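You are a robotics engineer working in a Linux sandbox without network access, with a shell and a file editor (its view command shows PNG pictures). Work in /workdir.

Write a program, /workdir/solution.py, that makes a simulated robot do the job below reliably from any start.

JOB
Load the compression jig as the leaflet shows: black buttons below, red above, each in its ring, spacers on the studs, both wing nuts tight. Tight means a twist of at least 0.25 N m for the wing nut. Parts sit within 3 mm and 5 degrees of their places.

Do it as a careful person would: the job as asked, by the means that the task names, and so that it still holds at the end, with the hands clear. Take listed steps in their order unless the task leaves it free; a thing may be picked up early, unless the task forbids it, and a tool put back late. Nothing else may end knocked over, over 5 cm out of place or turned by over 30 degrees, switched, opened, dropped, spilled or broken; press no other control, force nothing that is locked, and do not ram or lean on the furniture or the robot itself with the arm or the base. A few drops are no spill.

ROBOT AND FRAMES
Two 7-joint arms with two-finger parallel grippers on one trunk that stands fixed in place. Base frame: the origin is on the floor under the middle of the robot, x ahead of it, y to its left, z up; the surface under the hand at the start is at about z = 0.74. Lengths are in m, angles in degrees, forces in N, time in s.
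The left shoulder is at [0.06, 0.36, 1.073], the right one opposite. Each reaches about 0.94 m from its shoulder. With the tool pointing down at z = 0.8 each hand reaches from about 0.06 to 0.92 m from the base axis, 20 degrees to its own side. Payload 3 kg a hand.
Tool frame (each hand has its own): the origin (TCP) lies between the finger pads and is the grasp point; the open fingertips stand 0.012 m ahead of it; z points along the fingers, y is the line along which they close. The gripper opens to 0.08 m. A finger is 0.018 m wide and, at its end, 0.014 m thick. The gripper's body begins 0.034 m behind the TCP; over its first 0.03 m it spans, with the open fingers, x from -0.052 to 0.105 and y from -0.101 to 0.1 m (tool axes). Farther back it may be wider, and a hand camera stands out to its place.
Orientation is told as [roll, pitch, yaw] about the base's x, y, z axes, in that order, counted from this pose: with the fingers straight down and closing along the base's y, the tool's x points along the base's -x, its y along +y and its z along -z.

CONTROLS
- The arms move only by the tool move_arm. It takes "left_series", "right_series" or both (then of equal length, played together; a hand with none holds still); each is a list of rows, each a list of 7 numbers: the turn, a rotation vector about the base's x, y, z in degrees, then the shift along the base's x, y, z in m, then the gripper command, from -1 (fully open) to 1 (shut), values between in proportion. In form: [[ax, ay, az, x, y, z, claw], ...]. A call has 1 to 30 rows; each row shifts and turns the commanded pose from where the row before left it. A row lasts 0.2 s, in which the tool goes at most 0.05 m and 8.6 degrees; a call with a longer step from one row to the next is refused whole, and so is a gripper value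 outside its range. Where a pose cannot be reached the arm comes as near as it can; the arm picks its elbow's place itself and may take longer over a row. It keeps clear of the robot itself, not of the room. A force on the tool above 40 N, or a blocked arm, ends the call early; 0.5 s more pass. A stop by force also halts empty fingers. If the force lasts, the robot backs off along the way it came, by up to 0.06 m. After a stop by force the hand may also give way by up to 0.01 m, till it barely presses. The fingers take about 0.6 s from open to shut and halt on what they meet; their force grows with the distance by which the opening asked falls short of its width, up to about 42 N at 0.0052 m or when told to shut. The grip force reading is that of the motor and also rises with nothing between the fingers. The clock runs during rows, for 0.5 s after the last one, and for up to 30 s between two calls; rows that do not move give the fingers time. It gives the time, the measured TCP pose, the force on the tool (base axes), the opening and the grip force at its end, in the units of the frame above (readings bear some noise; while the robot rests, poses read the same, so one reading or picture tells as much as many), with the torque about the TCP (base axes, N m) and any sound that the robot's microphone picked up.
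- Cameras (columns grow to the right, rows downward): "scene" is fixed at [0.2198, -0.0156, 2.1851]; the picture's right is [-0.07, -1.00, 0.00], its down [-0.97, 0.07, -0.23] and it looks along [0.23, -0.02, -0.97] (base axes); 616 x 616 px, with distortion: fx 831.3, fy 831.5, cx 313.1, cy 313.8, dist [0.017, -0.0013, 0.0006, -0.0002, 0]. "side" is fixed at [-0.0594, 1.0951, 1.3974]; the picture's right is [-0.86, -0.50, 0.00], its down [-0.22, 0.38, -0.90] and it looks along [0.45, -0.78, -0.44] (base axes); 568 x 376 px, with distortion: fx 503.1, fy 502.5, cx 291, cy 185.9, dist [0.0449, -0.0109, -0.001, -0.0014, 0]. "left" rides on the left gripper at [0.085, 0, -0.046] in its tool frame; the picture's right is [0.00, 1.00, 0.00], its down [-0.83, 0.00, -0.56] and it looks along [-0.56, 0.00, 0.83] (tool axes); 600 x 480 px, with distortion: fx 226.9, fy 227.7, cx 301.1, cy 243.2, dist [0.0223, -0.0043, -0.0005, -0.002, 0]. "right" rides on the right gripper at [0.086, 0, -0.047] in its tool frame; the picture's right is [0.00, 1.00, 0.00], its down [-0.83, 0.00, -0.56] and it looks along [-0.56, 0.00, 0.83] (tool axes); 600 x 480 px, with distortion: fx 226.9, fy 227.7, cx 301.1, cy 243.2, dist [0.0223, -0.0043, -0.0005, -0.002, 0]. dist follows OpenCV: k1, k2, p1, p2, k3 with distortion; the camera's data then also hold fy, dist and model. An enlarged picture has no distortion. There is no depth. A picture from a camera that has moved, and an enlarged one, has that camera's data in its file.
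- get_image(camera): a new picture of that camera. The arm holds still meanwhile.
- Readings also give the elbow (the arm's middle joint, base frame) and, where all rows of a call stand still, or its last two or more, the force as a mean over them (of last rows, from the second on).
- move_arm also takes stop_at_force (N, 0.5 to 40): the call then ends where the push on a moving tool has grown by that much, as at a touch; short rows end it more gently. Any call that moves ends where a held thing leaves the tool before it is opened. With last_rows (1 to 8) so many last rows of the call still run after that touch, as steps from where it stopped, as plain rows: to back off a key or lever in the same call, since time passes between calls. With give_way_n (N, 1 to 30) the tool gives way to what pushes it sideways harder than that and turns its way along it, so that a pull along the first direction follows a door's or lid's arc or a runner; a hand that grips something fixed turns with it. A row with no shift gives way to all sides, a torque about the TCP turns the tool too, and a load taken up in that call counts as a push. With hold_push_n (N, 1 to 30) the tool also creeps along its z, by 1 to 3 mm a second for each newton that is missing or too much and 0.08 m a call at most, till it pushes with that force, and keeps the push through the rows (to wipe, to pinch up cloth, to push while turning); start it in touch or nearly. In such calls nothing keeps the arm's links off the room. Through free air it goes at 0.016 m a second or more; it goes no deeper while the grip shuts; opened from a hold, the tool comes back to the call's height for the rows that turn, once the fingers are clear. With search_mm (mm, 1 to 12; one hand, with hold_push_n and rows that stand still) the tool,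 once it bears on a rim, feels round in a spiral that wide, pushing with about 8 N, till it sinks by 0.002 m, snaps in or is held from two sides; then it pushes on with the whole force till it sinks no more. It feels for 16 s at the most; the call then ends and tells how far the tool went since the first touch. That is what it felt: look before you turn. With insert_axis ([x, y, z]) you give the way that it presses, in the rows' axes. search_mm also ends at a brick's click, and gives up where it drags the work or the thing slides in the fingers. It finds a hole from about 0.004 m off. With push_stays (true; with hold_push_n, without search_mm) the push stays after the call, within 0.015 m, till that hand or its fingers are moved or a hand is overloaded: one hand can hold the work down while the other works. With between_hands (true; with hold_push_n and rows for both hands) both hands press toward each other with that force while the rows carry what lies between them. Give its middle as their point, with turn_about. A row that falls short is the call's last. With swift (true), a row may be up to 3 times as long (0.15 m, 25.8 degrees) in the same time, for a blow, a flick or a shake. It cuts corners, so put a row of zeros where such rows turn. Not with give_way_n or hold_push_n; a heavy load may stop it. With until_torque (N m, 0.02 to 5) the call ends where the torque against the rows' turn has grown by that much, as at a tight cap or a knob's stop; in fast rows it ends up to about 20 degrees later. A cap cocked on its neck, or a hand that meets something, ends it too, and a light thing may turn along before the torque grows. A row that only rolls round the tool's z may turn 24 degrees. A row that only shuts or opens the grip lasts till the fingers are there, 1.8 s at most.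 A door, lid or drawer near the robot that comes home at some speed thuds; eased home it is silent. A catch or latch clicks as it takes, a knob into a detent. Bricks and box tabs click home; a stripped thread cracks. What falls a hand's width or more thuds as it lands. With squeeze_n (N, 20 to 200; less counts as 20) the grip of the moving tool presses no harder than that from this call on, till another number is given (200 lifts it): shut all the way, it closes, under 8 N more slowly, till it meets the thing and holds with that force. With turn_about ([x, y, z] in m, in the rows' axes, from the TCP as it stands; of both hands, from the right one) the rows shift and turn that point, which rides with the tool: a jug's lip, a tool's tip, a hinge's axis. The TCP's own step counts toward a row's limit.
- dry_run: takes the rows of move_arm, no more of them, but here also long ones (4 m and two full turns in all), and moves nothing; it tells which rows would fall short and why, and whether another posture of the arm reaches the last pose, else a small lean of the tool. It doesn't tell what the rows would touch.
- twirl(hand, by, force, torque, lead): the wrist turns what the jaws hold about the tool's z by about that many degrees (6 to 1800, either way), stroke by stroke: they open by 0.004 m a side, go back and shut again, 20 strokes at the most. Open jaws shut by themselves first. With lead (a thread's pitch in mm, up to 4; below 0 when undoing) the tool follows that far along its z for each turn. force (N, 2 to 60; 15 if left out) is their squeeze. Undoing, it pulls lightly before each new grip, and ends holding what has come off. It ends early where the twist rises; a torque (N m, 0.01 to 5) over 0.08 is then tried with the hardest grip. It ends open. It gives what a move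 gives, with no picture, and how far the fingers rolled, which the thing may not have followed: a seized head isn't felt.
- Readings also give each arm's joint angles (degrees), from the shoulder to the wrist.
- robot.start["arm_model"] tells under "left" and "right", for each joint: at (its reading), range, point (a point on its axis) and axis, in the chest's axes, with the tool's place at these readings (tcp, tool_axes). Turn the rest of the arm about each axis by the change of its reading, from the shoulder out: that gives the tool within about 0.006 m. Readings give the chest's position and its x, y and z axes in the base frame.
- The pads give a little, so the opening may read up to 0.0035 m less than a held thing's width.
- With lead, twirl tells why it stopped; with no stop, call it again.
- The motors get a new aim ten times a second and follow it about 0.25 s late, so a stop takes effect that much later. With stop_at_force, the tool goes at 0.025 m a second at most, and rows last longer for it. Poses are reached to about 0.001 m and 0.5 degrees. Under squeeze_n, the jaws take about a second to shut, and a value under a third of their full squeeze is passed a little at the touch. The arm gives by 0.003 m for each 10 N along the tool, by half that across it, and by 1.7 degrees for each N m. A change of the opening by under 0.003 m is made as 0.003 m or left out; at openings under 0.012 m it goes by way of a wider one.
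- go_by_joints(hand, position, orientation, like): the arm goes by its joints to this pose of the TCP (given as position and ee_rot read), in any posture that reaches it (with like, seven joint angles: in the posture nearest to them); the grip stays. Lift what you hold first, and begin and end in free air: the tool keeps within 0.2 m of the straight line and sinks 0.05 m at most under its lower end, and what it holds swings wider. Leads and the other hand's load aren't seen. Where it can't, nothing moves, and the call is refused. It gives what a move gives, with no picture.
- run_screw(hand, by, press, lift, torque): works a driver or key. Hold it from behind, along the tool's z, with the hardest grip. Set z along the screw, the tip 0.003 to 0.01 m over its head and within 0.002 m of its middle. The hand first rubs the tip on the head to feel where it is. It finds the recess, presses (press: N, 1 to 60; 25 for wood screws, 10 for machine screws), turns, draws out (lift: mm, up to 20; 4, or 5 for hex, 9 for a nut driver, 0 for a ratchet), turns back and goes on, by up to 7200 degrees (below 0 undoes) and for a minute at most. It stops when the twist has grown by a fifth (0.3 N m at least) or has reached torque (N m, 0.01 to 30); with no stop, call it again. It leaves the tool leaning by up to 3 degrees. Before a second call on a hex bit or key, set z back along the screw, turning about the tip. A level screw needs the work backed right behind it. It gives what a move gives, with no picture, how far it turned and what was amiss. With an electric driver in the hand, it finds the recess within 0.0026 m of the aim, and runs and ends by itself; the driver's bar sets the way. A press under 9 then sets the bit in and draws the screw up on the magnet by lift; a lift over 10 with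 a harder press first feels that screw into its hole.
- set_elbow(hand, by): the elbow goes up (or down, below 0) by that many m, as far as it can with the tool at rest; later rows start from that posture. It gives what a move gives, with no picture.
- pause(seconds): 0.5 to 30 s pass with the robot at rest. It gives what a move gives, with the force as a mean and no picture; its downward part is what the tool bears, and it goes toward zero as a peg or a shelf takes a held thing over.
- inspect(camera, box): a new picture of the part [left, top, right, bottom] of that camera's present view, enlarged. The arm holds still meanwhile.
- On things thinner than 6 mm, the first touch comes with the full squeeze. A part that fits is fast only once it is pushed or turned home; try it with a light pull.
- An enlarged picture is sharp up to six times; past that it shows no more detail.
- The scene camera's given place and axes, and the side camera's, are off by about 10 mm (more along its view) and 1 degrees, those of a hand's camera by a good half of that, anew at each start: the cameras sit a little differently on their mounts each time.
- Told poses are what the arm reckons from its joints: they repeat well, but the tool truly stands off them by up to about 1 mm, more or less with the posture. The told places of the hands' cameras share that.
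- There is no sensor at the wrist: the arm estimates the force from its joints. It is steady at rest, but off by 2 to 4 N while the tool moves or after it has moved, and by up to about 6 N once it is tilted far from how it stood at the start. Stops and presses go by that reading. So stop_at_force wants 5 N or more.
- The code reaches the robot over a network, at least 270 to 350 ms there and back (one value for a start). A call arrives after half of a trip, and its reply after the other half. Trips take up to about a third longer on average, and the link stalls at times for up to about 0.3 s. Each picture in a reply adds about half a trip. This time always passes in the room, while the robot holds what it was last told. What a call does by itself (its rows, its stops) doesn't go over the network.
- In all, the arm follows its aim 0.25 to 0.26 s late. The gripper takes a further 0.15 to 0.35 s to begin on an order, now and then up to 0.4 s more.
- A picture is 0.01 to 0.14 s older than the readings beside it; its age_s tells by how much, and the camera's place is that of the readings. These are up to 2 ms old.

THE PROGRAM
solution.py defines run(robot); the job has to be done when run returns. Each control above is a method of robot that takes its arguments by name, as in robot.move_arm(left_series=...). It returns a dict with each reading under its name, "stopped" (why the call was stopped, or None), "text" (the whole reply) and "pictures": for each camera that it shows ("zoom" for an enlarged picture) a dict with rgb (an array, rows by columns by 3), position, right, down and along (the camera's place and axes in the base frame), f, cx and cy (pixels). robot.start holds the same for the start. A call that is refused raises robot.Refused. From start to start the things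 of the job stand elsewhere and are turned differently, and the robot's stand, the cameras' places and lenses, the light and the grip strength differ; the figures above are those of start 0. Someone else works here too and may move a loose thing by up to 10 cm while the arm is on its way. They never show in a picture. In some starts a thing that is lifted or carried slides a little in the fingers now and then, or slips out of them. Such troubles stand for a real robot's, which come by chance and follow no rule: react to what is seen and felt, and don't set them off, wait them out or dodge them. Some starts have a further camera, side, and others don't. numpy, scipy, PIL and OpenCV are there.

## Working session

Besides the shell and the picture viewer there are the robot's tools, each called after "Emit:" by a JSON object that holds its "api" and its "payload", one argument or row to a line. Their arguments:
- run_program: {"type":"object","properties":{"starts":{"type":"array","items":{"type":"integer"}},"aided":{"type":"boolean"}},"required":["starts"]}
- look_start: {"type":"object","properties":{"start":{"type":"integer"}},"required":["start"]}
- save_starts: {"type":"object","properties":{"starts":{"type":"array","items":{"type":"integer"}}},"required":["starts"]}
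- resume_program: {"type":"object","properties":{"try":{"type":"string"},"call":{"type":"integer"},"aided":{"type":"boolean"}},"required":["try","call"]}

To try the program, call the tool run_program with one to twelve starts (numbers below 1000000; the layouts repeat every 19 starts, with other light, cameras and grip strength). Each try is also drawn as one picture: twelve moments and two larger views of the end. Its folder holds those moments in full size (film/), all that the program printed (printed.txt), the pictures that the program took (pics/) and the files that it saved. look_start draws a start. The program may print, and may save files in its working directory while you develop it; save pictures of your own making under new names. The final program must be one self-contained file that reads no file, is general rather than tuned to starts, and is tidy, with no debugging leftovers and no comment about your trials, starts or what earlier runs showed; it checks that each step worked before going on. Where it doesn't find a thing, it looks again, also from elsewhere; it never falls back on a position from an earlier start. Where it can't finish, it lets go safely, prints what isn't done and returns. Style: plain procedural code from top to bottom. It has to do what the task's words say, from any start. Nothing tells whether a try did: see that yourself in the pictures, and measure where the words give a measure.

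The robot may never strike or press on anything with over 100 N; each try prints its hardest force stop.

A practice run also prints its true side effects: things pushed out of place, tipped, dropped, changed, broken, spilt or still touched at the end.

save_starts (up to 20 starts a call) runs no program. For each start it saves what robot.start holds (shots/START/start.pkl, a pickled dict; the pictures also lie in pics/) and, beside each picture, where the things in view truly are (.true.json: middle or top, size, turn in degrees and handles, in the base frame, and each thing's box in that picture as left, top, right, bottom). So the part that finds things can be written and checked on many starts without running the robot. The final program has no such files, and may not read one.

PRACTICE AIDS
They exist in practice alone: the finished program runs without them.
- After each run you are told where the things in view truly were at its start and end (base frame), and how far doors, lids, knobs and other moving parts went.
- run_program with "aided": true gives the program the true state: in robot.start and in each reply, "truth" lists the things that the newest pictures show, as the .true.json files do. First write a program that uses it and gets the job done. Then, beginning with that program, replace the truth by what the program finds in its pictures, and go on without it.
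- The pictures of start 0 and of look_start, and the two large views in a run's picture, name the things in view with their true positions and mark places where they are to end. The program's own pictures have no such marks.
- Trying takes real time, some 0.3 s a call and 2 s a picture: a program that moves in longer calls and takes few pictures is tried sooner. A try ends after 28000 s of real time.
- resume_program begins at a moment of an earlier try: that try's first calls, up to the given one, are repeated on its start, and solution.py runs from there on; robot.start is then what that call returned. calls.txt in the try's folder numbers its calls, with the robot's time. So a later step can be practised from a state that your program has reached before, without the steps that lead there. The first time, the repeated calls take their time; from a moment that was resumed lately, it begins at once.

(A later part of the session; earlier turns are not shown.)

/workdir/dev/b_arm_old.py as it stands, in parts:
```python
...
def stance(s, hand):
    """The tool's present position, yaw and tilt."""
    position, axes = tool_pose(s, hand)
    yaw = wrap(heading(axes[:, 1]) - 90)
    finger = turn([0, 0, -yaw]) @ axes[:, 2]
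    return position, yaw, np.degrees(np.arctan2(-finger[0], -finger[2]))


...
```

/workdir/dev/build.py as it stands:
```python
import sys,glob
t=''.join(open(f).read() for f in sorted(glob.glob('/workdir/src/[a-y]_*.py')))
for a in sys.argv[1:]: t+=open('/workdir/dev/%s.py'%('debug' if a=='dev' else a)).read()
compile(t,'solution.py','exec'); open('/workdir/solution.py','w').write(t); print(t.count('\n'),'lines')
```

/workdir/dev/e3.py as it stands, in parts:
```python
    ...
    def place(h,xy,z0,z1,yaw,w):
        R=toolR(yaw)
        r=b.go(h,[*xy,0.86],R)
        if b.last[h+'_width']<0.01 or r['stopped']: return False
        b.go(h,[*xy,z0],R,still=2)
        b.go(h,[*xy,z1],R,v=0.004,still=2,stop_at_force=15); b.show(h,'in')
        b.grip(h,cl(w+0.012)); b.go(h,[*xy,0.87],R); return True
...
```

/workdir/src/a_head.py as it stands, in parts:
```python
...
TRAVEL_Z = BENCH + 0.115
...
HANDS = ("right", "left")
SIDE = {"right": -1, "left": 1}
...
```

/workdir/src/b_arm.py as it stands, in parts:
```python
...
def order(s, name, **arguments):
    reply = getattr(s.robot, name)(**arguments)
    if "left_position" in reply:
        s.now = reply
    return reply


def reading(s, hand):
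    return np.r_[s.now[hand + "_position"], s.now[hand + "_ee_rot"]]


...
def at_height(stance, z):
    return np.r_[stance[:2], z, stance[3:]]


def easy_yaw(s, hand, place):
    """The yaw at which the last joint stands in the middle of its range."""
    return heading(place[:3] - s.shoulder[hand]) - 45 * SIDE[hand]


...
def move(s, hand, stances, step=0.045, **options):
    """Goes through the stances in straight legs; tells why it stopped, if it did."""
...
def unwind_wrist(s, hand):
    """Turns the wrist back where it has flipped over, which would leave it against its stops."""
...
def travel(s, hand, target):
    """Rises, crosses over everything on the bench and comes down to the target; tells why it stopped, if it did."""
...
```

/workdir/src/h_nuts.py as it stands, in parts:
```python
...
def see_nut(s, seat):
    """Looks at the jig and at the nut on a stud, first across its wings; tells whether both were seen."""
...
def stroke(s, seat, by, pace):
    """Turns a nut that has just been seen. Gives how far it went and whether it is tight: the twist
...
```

```bash
cd /workdir; python3 dev/build.py; python3 - <<'E'
import re
for n in (101,118,108,111,112,104,100,114,102,113):
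    T=open(f'/workdir/runs/054_start{n}/log.txt').read()
    J=re.findall(r'JOINTS (\w)\w+ yaw (\S+) (\[.*?\])',T); B=re.findall(r'BACK (\[.*?\])(.*)',T)
    print(n,re.findall(r'^N (\d+)',T,re.M),'short',T.count('fell short'),' | '.join('%s%s %d,%d>%d,%d%s'%(h,y,*eval(j)[4:6],*eval(b)[4:6],'U' if u else '') for (h,y,j),(b,u) in zip(J,B)))
    for b,u in B:
        if u: print('   ',b,u)
E
```

```text
1674 lines
101 ['6', '4'] short 0 r-167 -14,81>-20,45 | r13 -57,-23>-4,35 | r-179 -12,77>-22,45 | r-155 -21,84>-25,47 | r25 -32,-23>-7,35 | r1 -79,-3>-1,36 | l-179 15,84>5,49 | l-155 26,69>8,48 | l25 21,27>30,48 | l1 22,5>25,46
118 ['6', '4'] short 0 r-180 0,74>-11,44 | r0 -52,0>1,37 | r168 3,68>-11,43 | r-168 -5,79>-14,45 | r12 -44,-12>0,36 | r-12 -56,15>0,37 | l168 14,80>6,44 | l-168 24,71>9,43 | l12 18,7>23,40 | l-12 19,-11>19,38
108 ['6', '4'] short 0 r75 11,-16>-4,35 | r87 41,-6>-3,35 | r63 9,-21>0,35 | l-105 71,33>0,29 | l-117 59,38>-1,30 | l-93 84,29>-1,29 | l-117 60,39>-1,30 | l-93 84,29>-2,29 | r87 84,4>0,36 | r63 30,-23>4,35
111 ['5', '3'] short 0 r-169 -27,92>-33,52 | r11 -31,-19>-11,38 | r179 -26,89>-36,54 | r23 -18,-18>-15,38 | r-1 -104,2>-12,38 | l23 -17,46>2,65 | l-1 -22,24>-1,61 | r179 -10,86>-16,47
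112 ['6', '4'] short 0 r66 55,9>3,41 | r78 50,19>2,41 | r54 57,-3>6,40 | l-114 35,47>8,51 | l-125 31,56>6,52 | l-102 41,38>9,51 | l-126 30,56>7,53 | l-102 42,38>9,50 | r78 56,22>6,41 | r54 70,0>8,40
104 ['4', '3'] short 0 r73 77,30>1,28 | l-119 20,33>-3,55 | l-131 17,44>-5,57 | l-107 23,23>-1,54 | l-131 17,44>-5,57 | l-107 24,23>-1,54 | r73 77,29>0,28
100 ['6', '4'] short 0 r-175 -1,86>-9,49 | r5 -12,-3>6,40 | r173 0,79>-10,48 | r-163 -8,92>-13,50 | r17 -8,-11>4,40 | r-7 -29,6>4,40 | l173 15,85>8,47 | l-163 25,75>11,46 | l17 30,12>32,45 | l-7 35,-7>27,42
114 ['6', '4'] short 0 r180 -1,82>-11,48 | r-0 -24,-1>4,40 | r168 2,75>-11,48 | r-168 -8,88>-14,49 | r12 -21,-9>1,39 | r-12 -40,12>2,40 | l168 10,88>4,48 | l-168 20,77>7,47 | l12 22,8>27,44 | l-12 26,-9>23,42
102 ['6', '4'] short 0 r133 3,64>-13,48 | r-47 -25,29>6,43 | r121 9,54>-11,47 | r145 0,73>-15,49 | r-35 -30,19>4,42 | r-59 -20,39>6,45 | l-35 -7,0>-2,55 | l-59 2,4>-5,55 | r121 35,60>10,47 | r145 22,76>8,48
113 ['6', '4'] short 0 r75 49,4>0,38 | r87 46,16>-1,39 | r63 52,-7>3,39 | l-105 52,37>8,41 | l-117 43,44>7,41 | l-93 59,28>9,40 | l-117 43,44>6,41 | l-93 59,28>7,40 | r87 56,20>3,39 | r63 74,-2>5,39
```

```bash
cd /workdir; python3 - <<'E'
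import re
for n in (104,108,111,112,115,103,110):
    T=open(f'/workdir/runs/053_start{n}/log.txt').read()
    U=T[T.index('undo_nuts'):T.index('-> undo_nuts')]
    for x in ('-66','66'):
        Z=re.findall(r'stroke  seat\(nut %s <\S+ \S+ (\S+)\|\S+ \S+ (\S+)>'%x,U)
        print(n,x,' '.join(z for z,_ in Z))
    print('   seefail',U.count('see_nut False'),'surveys',U.count('-> survey'),'turned',' '.join(sorted(set(re.findall(r'-> stroke \((\S+)',U)))))
E
cat > /tmp/e4.py <<'E'
import sys; sys.path.insert(0,'/workdir/dev'); from ed import sub
sub('b_arm','''        order(s, "go_by_joints", hand=hand, position=place.tolist(), orientation=[0, 0, float(easy_yaw(s, hand, place))],
              like=[float(angle) for angle in s.robot.start[hand + "_joint angles"]])
''','''        yaw = float(easy_yaw(s, hand, place))
        order(s, "go_by_joints", hand=hand, position=place.tolist(), orientation=[0, 0, yaw], like=[0, 0, 0, 130, 0, 57, 0])
''')
E
python3 /tmp/e4.py; cat > dev/exp14.py <<'E'

def run(robot):
    s = SimpleNamespace(robot=robot, now=robot.start, stance={}, opening={'right': 0.0}, shoulder={h: np.array([0.06, 0.36 * SIDE[h], 1.073]) for h in HANDS})
    s.stance = {h: reading(s, h) for h in HANDS}; hand = 'right'; st = s.stance[hand]
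    print(st.round(3), s.now['right_joint angles'])
    print(move(s, hand, [at_height(st, TRAVEL_Z), np.r_[st[:2], TRAVEL_Z + 0.04, 0, 0, st[5]]]), s.stance[hand].round(3), s.now['right_joint angles'])
    unwind_wrist(s, hand); print(s.stance[hand].round(3), s.now['right_joint angles'], s.now['stopped'], s.now['text'][:200])
    print(travel(s, hand, np.r_[0.5, 0, 0.9, 0, 0, 20]), s.now['right_joint angles'])
E
python3 dev/build.py exp14; sed -n 493,498p runs/053_start118/calls.txt | cut -c1-150
```

```text
104 -66 58.6 59.1 59.8 60.2 61.0 61.5 61.7 62.6 63.5 63.9 64.6 65.0 65.7 65.8 65.9 66.0
104 66 58.0 58.3 58.5 59.1 59.8 60.4 61.0 61.4 62.2 62.8 63.5 64.1 64.7 66.4 65.7 65.8
   seefail 0 surveys 0 turned -180
108 -66 59.5 59.5 59.5 60.1 60.3 61.2 61.4 61.9 62.5 64.0 64.6 65.2 66.0 66.6 67.1 67.0
108 66 57.5 57.5 58.3 59.1 59.2 60.1 60.4 60.8 61.8 62.5 63.0 63.8 65.1 64.3 64.7 64.8
   seefail 0 surveys 0 turned -110 -117 -180
111 -66 57.7 58.6 59.2 59.9 60.4 61.1 61.6 62.1 63.1 63.7 64.4 64.9 65.5 65.5 65.7 65.9
111 66 57.2 57.9 58.4 59.0 59.7 60.2 60.8 61.4 61.9 62.8 63.6 63.9 64.6 65.8 65.8 65.6
   seefail 0 surveys 0 turned -114 -180
112 -66 58.8 59.1 59.7 60.6 61.1 61.4 61.5 62.5 63.3 63.8 64.7 65.4 65.9 65.7 65.4 65.7
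112 66 57.3 57.7 58.7 59.1 59.7 60.3 60.6 61.6 62.0 62.7 63.2 64.1 64.7 65.1 65.8 66.0
   seefail 0 surveys 0 turned -180 -181
115 -66 57.7 57.7 59.7 60.2 60.6 61.4 61.6 63.1 63.1 63.8 64.6 65.5 65.9 65.7 65.7 66.0
115 66 57.9 58.0 59.4 60.1 59.3 61.2 61.9 62.4 62.9 63.2 65.0 65.3 66.0 66.5 65.4 66.6
   seefail 0 surveys 0 turned -178 -180
103 -66 57.8 58.8 59.5 60.1 60.4 60.6 61.2 63.2 63.4 64.0 64.3 65.1 65.9 66.0 65.8 65.5
103 66 57.2 57.8 58.4 59.3 59.8 60.5 61.1 61.8 62.5 63.1 63.7 64.4 64.8 65.5 65.8 66.0
   seefail 0 surveys 0 turned -180 -96.8
110 -66 58.2 58.8 60.7 61.7 60.7 61.3 61.9 62.4 64.6 65.5 66.1 66.5 66.5 66.5 66.5 66.5
110 66 57.6 57.6 58.4 59.1 59.8 60.3 60.8 61.5 62.9 62.9 63.5 63.9 64.7 65.7 65.7 65.7
   seefail 0 surveys 0 turned -180
1682 lines
493 1037.8 s move_arm
494 1038.1 s inspect
495 1040.8 s move_arm
496 1041.3 s inspect
497 1044.1 s get_image
498 1045.8 s move_arm
```

Emit:
{"api": "resume_program", "payload": {
  "try": "053_start118",
  "call": 496
}}

```text
start 118: the program ran to its end; ended at 1051 s after 3 calls; force stops 0; side effects: none; picture: runs/055_start118/film.png
truly, at the start (base frame, m): compression jig middle [0.518, 0.0, 0.776], turned -90.0 degrees; spacer ring middle [0.603, 0.417, 0.745], turned -44.0 degrees; spacer ring middle [0.65, 0.332, 0.745], turned 156.0 degrees; rubber button middle [0.587, -0.215, 0.746], turned -1.0 degrees; rubber button middle [0.397, -0.364, 0.746], turned -14.0 degrees; rubber button middle [0.658, 0.011, 0.746], turned -37.0 degrees; middle plate middle [0.466, 0.279, 0.758], turned -114.0 degrees; spacer ring middle [0.653, 0.404, 0.745], turned -12.0 degrees; spacer ring middle [0.411, 0.027, 0.745], turned 107.0 degrees; rubber button middle [0.45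, -0.104, 0.746], turned -104.0 degrees; rubber button middle [0.584, -0.378, 0.746], turned -173.0 degrees; rubber button middle [0.404, -0.299, 0.746], turned 51.0 degrees; top plate middle [0.539, 0.247, 0.758], turned -114.0 degrees; wing nut middle [0.628, -0.271, 0.75], turned -62.0 degrees; wing nut middle [0.385, -0.048, 0.75], turned 88.0 degrees; plate rest middle [0.502, 0.263, 0.747], turned -114.0 degrees
truly, at the end (base frame, m): compression jig middle [0.518, -0.001, 0.776], turned -89.0 degrees; spacer ring middle [0.518, 0.066, 0.783], turned -78.0 degrees; spacer ring middle [0.517, 0.066, 0.763], turned 109.0 degrees; rubber button middle [0.519, -0.035, 0.764], turned 0.0 degrees; rubber button middle [0.518, 0.035, 0.764], turned 32.0 degrees; rubber button middle [0.518, 0.0, 0.764], turned -96.0 degrees; middle plate middle [0.518, 0.0, 0.774], turned -89.0 degrees; spacer ring middle [0.518, -0.067, 0.783], turned -73.0 degrees; spacer ring middle [0.518, -0.068, 0.763], turned 123.0 degrees; rubber button middle [0.518, -0.001, 0.784], turned -74.0 degrees; rubber button middle [0.516, 0.035, 0.784], turned -125.0 degrees; rubber button middle [0.519, -0.035, 0.784], turned 66.0 degrees; top plate middle [0.519, -0.001, 0.794], turned -89.0 degrees; wing nut middle [0.517, 0.066, 0.809], turned 154.0 degrees; wing nut middle [0.518, -0.068, 0.809], turned -156.0 degrees; plate rest middle [0.502, 0.263, 0.747], turned -114.0 degrees
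[ 4.68e-01  9.00e-03  8.20e-01  1.00e-01 -3.00e+01 -1.10e+01] [72.6, 44.2, -19.4, 100.6, 149.4, -29.9, -83.6]
the arm fell short [ 4.6800e-01  8.0000e-03  8.5800e-01  8.0000e-01 -2.6800e+01 -1.1034e+01] [72.3, 39.7, -23.0, 99.5, 161.8, -32.7, -98.8]
[ 4.32e-01 -2.50e-02  1.00e+00  1.00e-01  1.00e-01  8.69e+01] [49.1, -2.9, -7.0, 133.1, -0.4, 49.8, -44.6] None clock: 1047.7
left_position: [0.45, 0.6001, 1.0498]
left_ee_rot: [-0.2, -0.1, -13.5]
left_ft_force: [0.5, 0.1, 0.1]
left_moment: [-0.18, 0.0, 0.04]
left_width: 0.0381
left_finger_force: 0.1
left_joint
None [44.6, 17.2, -5.3, 123.4, 2.5, 39.4, 17.5]
```

```bash
cd /workdir && python3 dev/build.py && wc -l solution.py && cat src/h_nuts.py
```

```text
1674 lines
1674 solution.py


# ---------------------------------------------------------------- wing nuts
# The jaws take a nut by the flats of its hub, which stand LEAD ahead of the wings. The torque reading
# runs up to 0.3 N m over the true twist while the wrist turns, so TIGHT stands for 0.5 N m or more.

PITCH, LEAD, TIGHT = 0.00125, 22.5, 0.8
ON_STUD = [0.0002, 0.0002, 0.003, 0.4, 0.4, 6]


def spin(s, hand, axis, by, pace):
    """Turns the tool about an upright axis, clockwise if by is positive, and follows the thread; tells whether the twist stopped it."""
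    count = int(np.ceil(abs(by) / pace))
    offset = (s.stance[hand][:3] - axis) * [1, 1, 0]
    path = np.round([turn([0, 0, -angle]) @ offset - offset - UP * PITCH * angle / 360 for angle in np.linspace(0, by, count + 1)], 4)
    rows = [np.r_[0, 0, -by / count, shift] for shift in np.diff(path, axis=0)]
    return "torque" in (play(s, hand, rows, until_torque=TIGHT if by > 0 else 2 * TIGHT) or "")


def start_nut(s, grip):
    here = s.stance[grip.hand]
    spin(s, grip.hand, spot(tool_pose(here), grip.hold[0]), np.clip(wrist_turn(s, grip.hand, here) + 135, 10, 220), 7.5)


def over_nut(s, hand, seat):
    """The stance that has a nut's hub between the jaws, with room for the wrist to turn."""
    place = spot(s.jig, np.r_[seat.place[:2], max(seat.filled[0][2], seat.place[2] + 0.001) + 0.0145])
    way = -1 if s.unloading else 1
    yaw, start = heading(s.jig[1] @ seat.filled[1][:, 0]) - way * LEAD, easy_yaw(s, hand, place) + 45 * way
    return np.r_[place, 0, 0, start + wrap(yaw - start, 180)]


def nut_hand(s, seat):
    """Chooses the hand for a nut, keeping to the present one where it reaches, and makes way for it."""
    s.hand = max(HANDS, key=lambda hand: min(spare_reach(s, hand, over_nut(s, hand, seat)), 0.002) + 0.001 * (hand == s.hand))
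    make_way(s, s.hand)
    return s.hand


def nut_guesses(jig, seat, rises, turns):
    z, yaw = seat.filled[0][2], heading(seat.filled[1][:, 0])
    return [chained(jig, upright(*seat.place[:2], z + rise, yaw + angle)) for rise, angle in product(rises, turns)]


def see_nut(s, seat):
    """Looks at the jig and at the nut on a stud, first across its wings; tells whether both were seen."""
    for attempt, swing in enumerate((-65, 0, -90, -30)):
        if attempt == 2:
            survey(s)
        hand = nut_hand(s, seat)
        stance = over_nut(s, hand, seat)
        s.opening[hand] = 0.032
        travel(s, hand, lookout(s, hand, stance[:3], stance[5] + swing, BENCH + 0.125))
        view = snap(s, hand, spot(s.jig, np.vstack([SHAPES["jig"].skin, spot(seat.filled, SHAPES["nut"].skin)])))
        if not place_jig(s, [view]):
            continue
        screens = solids_of([part for part in stacked(s) if part[0] in ("jig", "top")])
        guesses = nut_guesses(s.jig, seat, (0, -0.002, 0.002), range(0, 180, 10))
        pose, quality = fit([view], SHAPES["nut"], guesses, screens, ON_STUD, 0, 0.001)
        if quality > 0.45:
            seat.filled = chained(inverse(s.jig), pose)
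            return True
    return False


def stroke(s, seat, by, pace):
    """Turns a nut that has just been seen. Gives how far it went and whether it is tight: the twist
    has stopped the wrist, and the hub has prised the jaws a little apart."""
    hand, stance = s.hand, over_nut(s, s.hand, seat)
    turned, tight = 0, False
    if not move(s, hand, [at_height(stance, BENCH + 0.105)]) and not move(s, hand, [stance], stop_at_force=10):
        width, wrist = set_jaws(s, hand, 0.0), wrist_turn(s, hand, stance)
        tight = spin(s, hand, stance[:3], np.clip(by, wrist - 140, wrist + 140), pace) and s.now[hand + "_width"] > width + 0.0002
        turned = wrist - wrist_turn(s, hand, s.stance[hand])
    let_go(s, hand, 0.032)
    seat.filled = nudged(seat.filled, [0, 0, -PITCH * turned / 360, 0, 0, -turned])
    return turned, tight


def run_nut_down(s, seat):
    """Spins a nut down till it nearly meets the top plate. One that is not on its stud counts as dropped."""
    for _ in range(24):
        if not see_nut(s, seat):
            seat.filled = None
            s.dropped.add("nut")
            return survey(s)
        if seat.filled[0][2] < seat.place[2] + 0.0016:
            seat.run_down = s.checked = True
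            return None
        stroke(s, seat, 180, 20)
    raise RuntimeError("a wing nut does not run down its stud")


def side_views(s, angles, close_ups=()):
    """Looks at the stack from low down, at such of the angles to its length as a hand can reach. The hand tilts only on the
    spot, since turning it tilted may flip the wrist. Gives the jig's pose as seen there, the view and close-ups of some nuts."""
    points, waiting = obstacles(s, None, s.jig[0]), list(angles)
    for hand, angle in product(sorted(HANDS, key=lambda name: name != s.hand), angles):
        yaw = heading(s.jig[1][:, 0]) + angle
        stance = np.r_[s.jig[0] - 0.05 * towards(yaw) + 0.08 * UP, 0, -30, yaw]
        in_reach = reachable(s, hand, stance) and reachable(s, hand, at_height(stance, TRAVEL_Z))
        if angle in waiting and in_reach and clearance(s, hand, stance, 0.0, points) > 0.01:
            make_way(s, hand)
            s.opening[hand] = 0.0
            above = within_reach(s, hand, np.r_[stance[:2], TRAVEL_Z + 0.04, 0, 0, yaw])
            travel(s, hand, above)
            move(s, hand, [at_height(stance, TRAVEL_Z), stance])
            view = snap(s, hand, spot(s.jig, SHAPES["jig"].skin), 0.01)
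            nuts = [snap(s, hand, spot(chained(s.jig, seat.filled), SHAPES["nut"].skin), 0.008, 0.00012) for seat in close_ups]
            move(s, hand, [at_height(stance, TRAVEL_Z), above])
            unwind_wrist(s, hand)
            guesses = turned_about(s.jig, (0, -3, 3))
            jig, quality = fit([view], SHAPES["jig"], guesses, solids_of(stacked(s)[1:]), [0.003, 0.003, 0.001, 0.3, 0.3, 2])
            if quality > SURE:
                waiting.remove(angle)
                yield jig, view, *nuts


def gauge_nuts(s, nuts):
    """The gaps between the nuts and the top plate, from the side where they show best, or else as seen from above."""
    for jig, view, *close_ups in side_views(s, (90, -90), nuts):
        plate = chained(jig, upright(0, 0, nuts[0].place[2] - HEIGHT["top"]))
        found = [fit([view], SHAPES["top"], [plate], [], [0.001, 0.001, 0.0005, 0.2, 0.2, 1], 0, 0.001)]
        for seat, close in zip(nuts, close_ups):
            guesses = nut_guesses(jig, seat, np.arange(-0.002, 0.003, 0.0005), range(-15, 16, 5))
            found.append(fit([close], SHAPES["nut"], guesses, [], [0.0007, 0.0007, 0.003, 0.4, 0.4, 6], 0.001, 0.0005))
        if min(score for _, score in found) > SURE:
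            return [chained(inverse(found[0][0]), pose)[0][2] - HEIGHT["top"] for pose, _ in found[1:]]
    return [seat.filled[0][2] - seat.place[2] for seat in nuts]


def tighten(s):
    """Brings both nuts down to the plate, then tightens them by turns and in short strokes, so that the plate stays level."""
    nuts = [seat for seat in s.seats if seat.kind == "nut"]
    to_go, tight = [360 * gap / PITCH for gap in gauge_nuts(s, nuts)], [False, False]
    for _ in range(40):
        k = tight.index(False) if any(tight) else int(np.argmax(to_go))
        expected = heading(nuts[k].filled[1][:, 0])
        if not see_nut(s, nuts[k]):
            raise RuntimeError("a wing nut is not seen on its stud")
        to_go[k] += wrap(heading(nuts[k].filled[1][:, 0]) - expected, 180)
        by = np.clip(to_go[k] - min(to_go[1 - k] - 35, 0), 70, 180)
        turned, tight[k] = stroke(s, nuts[k], by, 20 if to_go[k] > by else 10)
        to_go[k] -= turned
        if all(tight):
            return
    raise RuntimeError("the wing nuts did not come tight")


def undo_nuts(s):
    """Undoes the nuts by turns till both lie free on their studs, which takes under eight turns."""
    nuts, to_go = [seat for seat in s.seats if seat.kind == "nut"], [8 * 360, 8 * 360]
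    for _ in range(50):
        k = int(np.argmax(to_go))
        if to_go[k] < 90:
            return
        to_go[k] += stroke(s, nuts[k], -180, 20)[0] if see_nut(s, nuts[k]) else -to_go[k]
    raise RuntimeError("a wing nut does not come off")


# ---------------------------------------------------------------- the buttons under load
# Tightening can make a button creep out of its ring, so the buttons are measured again from the side.

SQUASH, FARTHEST = 0.0005, 0.0025


def outline_scores(view, middles, screens):
    """For each of some middles, how well a dark button there on a bright plate explains a side view.
    Only its flanks and lower corners count, since its front runs into its own mirror image."""
    facing = heading(view.camera[0] - middles.mean(0))
    flanks = [0.0145 * towards(facing + angle) + z * UP for angle in (-83, 83) for z in np.arange(-0.005, 0.005, 0.0007)]
    corners = [0.0135 * towards(facing + side * angle) - 0.006 * UP for side in (-1, 1) for angle in range(34, 66, 4)]
    outside, rim, inside = (middles[:, None] + scale * np.array(flanks + corners) for scale in (1.03, 0.97, 0.91))
    light = np.sqrt(np.clip(cv2.GaussianBlur(view.rgb[..., 1], (0, 0), 0.8) / view.white[1], 0, 1))
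    contrast = sum(weight * sample(light, project(view, points)) for weight, points in ((1, outside), (-1, rim), (-0.5, inside)))
    shown = unhidden(rim.reshape(-1, 3), view.camera[0], screens).reshape(contrast.shape)
    return (contrast * shown).sum(1) / (shown.sum(1) + 3)


def button_offset(s, seat, looks):
    """How far a button is from the middle of its ring in the side views."""
    ticks = np.arange(-28, 29) * 0.00025
    shifts, scores = np.array(list(product(ticks, ticks, [0.006 - SQUASH * (seat.kind == "red")]))), 0
    for jig, view in looks:
        plates = [(other.kind, chained(jig, upright(*(other.place - SQUASH * UP)))) for other in s.seats if other.kind in PLATES]
        scores += outline_scores(view, spot(jig, seat.place + shifts), solids_of(plates))
    return np.hypot(*shifts[scores.argmax(), :2])


def crept_buttons(s):
    """The seats of the buttons that have left their rings, lowest first."""
    for _ in range(2):
        looks = list(side_views(s, (78, 102, -78, -102)))
        if len(looks) > 1:
            return [seat for seat in s.seats if seat.kind in BUTTONS and button_offset(s, seat, looks) > FARTHEST]
        survey(s)
    print("The buttons could not be seen from the side after tightening.")
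    return []
```

```bash
cd /workdir && cat src/i_run.py && cat dev/exp12.py && cat dev/build.py && sed -n 1,60p src/a_head.py
```

```text
# ---------------------------------------------------------------- the job

def leaflet_seats():
    """The parts' places on the jig, in the leaflet's order."""
    seats, z = [], BASE_TOP
    for button, plate in zip(BUTTONS, PLATES):
        seats += [("spacer", x, z) for x in STUDS] + [(button, x, z) for x in RINGS] + [(plate, 0.0, z + HEIGHT[button])]
        z += HEIGHT[button] + HEIGHT[plate]
    seats += [("nut", x, z) for x in STUDS]
    return [SimpleNamespace(kind=kind, place=np.array([x, 0.0, z]), filled=None, run_down=False) for kind, x, z in seats]


def set_up(robot):
    """The state that all steps share. Of the work it holds the jig's pose, its seats, whether the stack is checked or being
    unloaded, the loose parts, the kinds that have been dropped, the sightings that came to nothing and the stances that were blocked."""
    start = robot.start
    s = SimpleNamespace(robot=robot, now=start, rng=np.random.default_rng(0),
                        hand=HANDS[0], grip=None, stance={}, opening={}, shoulder={}, told_mount={}, mount_error={}, lens={},
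                        jig=None, seats=leaflet_seats(), checked=True, unloading=False, loose=[], dropped=set(), blanks=[], blocked=[])
    for hand in HANDS:
        picture = start["pictures"][hand]
        s.stance[hand], s.opening[hand], s.mount_error[hand] = reading(s, hand), 0.08, np.zeros(6)
        s.shoulder[hand] = np.array(start["chest position"]) + start["arm_model"][hand]["point"][0]
        s.told_mount[hand] = chained(inverse(tool_pose(s.stance[hand])), told_camera(picture))
        s.lens[hand] = as_view(s, hand, picture)
    return s


def load_jig(s):
    """Fills the seats in their order. After each part or mishap the jig is cleared of strays and the stack is checked."""
    searches = 0
    for _ in range(8 * len(s.seats)):
        clear_jig(s)
        empty = [seat for seat in s.seats if not seat.filled]
        high = [seat for seat in s.seats if seat.kind == "nut" and seat.filled and not seat.run_down]
        if high:
            run_nut_down(s, high[0])
        elif not s.checked:
            check_stack(s)
        elif not empty:
            return
        elif any(thing.kind == empty[0].kind for thing in s.loose):
            parts = [thing for thing in s.loose if thing.kind == empty[0].kind]
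            bring(s, min(parts, key=lambda part: apart(part.pose[0], spot(s.jig, empty[0].place)) + part.tries // 4), empty[0])
        elif searches < 6:
            searches += 1
            survey(s)
        else:
            raise RuntimeError(f"a part ({empty[0].kind}) is not found within reach")
    raise RuntimeError("too many attempts failed")


def unload(s, button):
    """Takes off the nuts and all that lies higher than a button, so that the next check of the stack sets it right."""
    survey(s)
    s.unloading = True
    undo_nuts(s)
    for seat in s.seats[::-1]:
        if seat.filled and seat.place[2] > button.place[2]:
            count_as_loose(s, seat)
            clear_jig(s)
    s.unloading = s.checked = False


def give_up(s, trouble):
    """Says what is left undone, puts a held part back where it was taken from and lets go."""
    missing = [seat.kind for seat in s.seats if not seat.filled]
    print(f"Not done: {trouble}. Parts not in place: {', '.join(missing) or 'none'}. The wing nuts are not tight.")
    if s.grip:
        travel(s, s.hand, at_height(s.grip.stance, s.grip.stance[2] + 0.012))
        move(s, s.hand, [s.grip.stance], stop_at_force=8)
    let_go(s, s.hand, min(s.now[s.hand + "_width"] + 0.012, 0.08))


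def run(robot):
    s = set_up(robot)
    try:
        get_bearings(s)
        for rounds_left in (3, 2, 1, 0):
            load_jig(s)
            tighten(s)
            crept = crept_buttons(s)
            if not crept or not rounds_left:
                break
            unload(s, crept[0])
        print(f"Not done: a {crept[0].kind} button is off its ring." if crept else "The jig is loaded and both wing nuts are tight.")
    except Exception as trouble:
        give_up(s, trouble)
    for hand in HANDS:
        park(s, hand)

# ======== dev experiment: one forced rework (bounded)
_crept0 = crept_buttons; _rounds = []
def crept_buttons(s):
    real = _crept0(s); _rounds.append(1)
    if _D.truth: _evaluate(s.robot)
    if len(_rounds) == 1 and not real:
        _log('FORCED'); return [s.seats[2 if int(abs(s.jig[0][0]) * 1e6) % 2 else 8]]
    return real
import sys,glob
t=''.join(open(f).read() for f in sorted(glob.glob('/workdir/src/[a-y]_*.py')))
for a in sys.argv[1:]: t+=open('/workdir/dev/%s.py'%('debug' if a=='dev' else a)).read()
compile(t,'solution.py','exec'); open('/workdir/solution.py','w').write(t); print(t.count('\n'),'lines')
"""Loads the compression jig in the leaflet's order: spacers, black buttons, middle plate,
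spacers, red buttons, top plate, wing nuts.

Lengths are in m and angles in degrees. Things are found with the hand cameras: first as
blobs on a map of the bench, then exactly, by fitting their shapes' edges to close pictures.
"""
from functools import reduce
from itertools import product
from types import SimpleNamespace

import cv2
import numpy as np
from scipy.optimize import least_squares
from scipy.spatial import ConvexHull, cKDTree
from scipy.spatial.transform import Rotation

BENCH = 0.74
TRAVEL_Z = BENCH + 0.115
UP = np.array([0.0, 0.0, 1.0])
HANDS = ("right", "left")
SIDE = {"right": -1, "left": 1}
FINGERS_DOWN = np.diag([-1.0, 1.0, -1.0])
```

```bash
cd /workdir && python3 - <<'E'
import sys
sys.path.insert(0,'/workdir/dev'); from ed import sub
sub('h_nuts','''        to_go[k] += stroke(s, nuts[k], -180, 20)[0] if see_nut(s, nuts[k]) else -to_go[k]
''','''        if not see_nut(s, nuts[k]):
            raise RuntimeError("a wing nut is not seen on its stud")
        to_go[k] += stroke(s, nuts[k], -180, 20)[0]
''')
sub('a_head','''spacers, red buttons, top plate, wing nuts.
''','''spacers, red buttons, top plate, wing nuts. After tightening, the buttons are measured
from the side; if one has left its ring, the jig is opened down to it and loaded again.
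''')
E
sed -i 's/return \[s.seats\[2 if int(abs(s.jig\[0\]\[0\]) \* 1e6) % 2 else 8\]\]/return [s.seats[8]]/' dev/exp12.py && cat dev/exp12.py && python3 dev/build.py dev exp12
```

```text
# ======== dev experiment: one forced rework (bounded)
_crept0 = crept_buttons; _rounds = []
def crept_buttons(s):
    real = _crept0(s); _rounds.append(1)
    if _D.truth: _evaluate(s.robot)
    if len(_rounds) == 1 and not real:
        _log('FORCED'); return [s.seats[8]]
    return real
1786 lines
```

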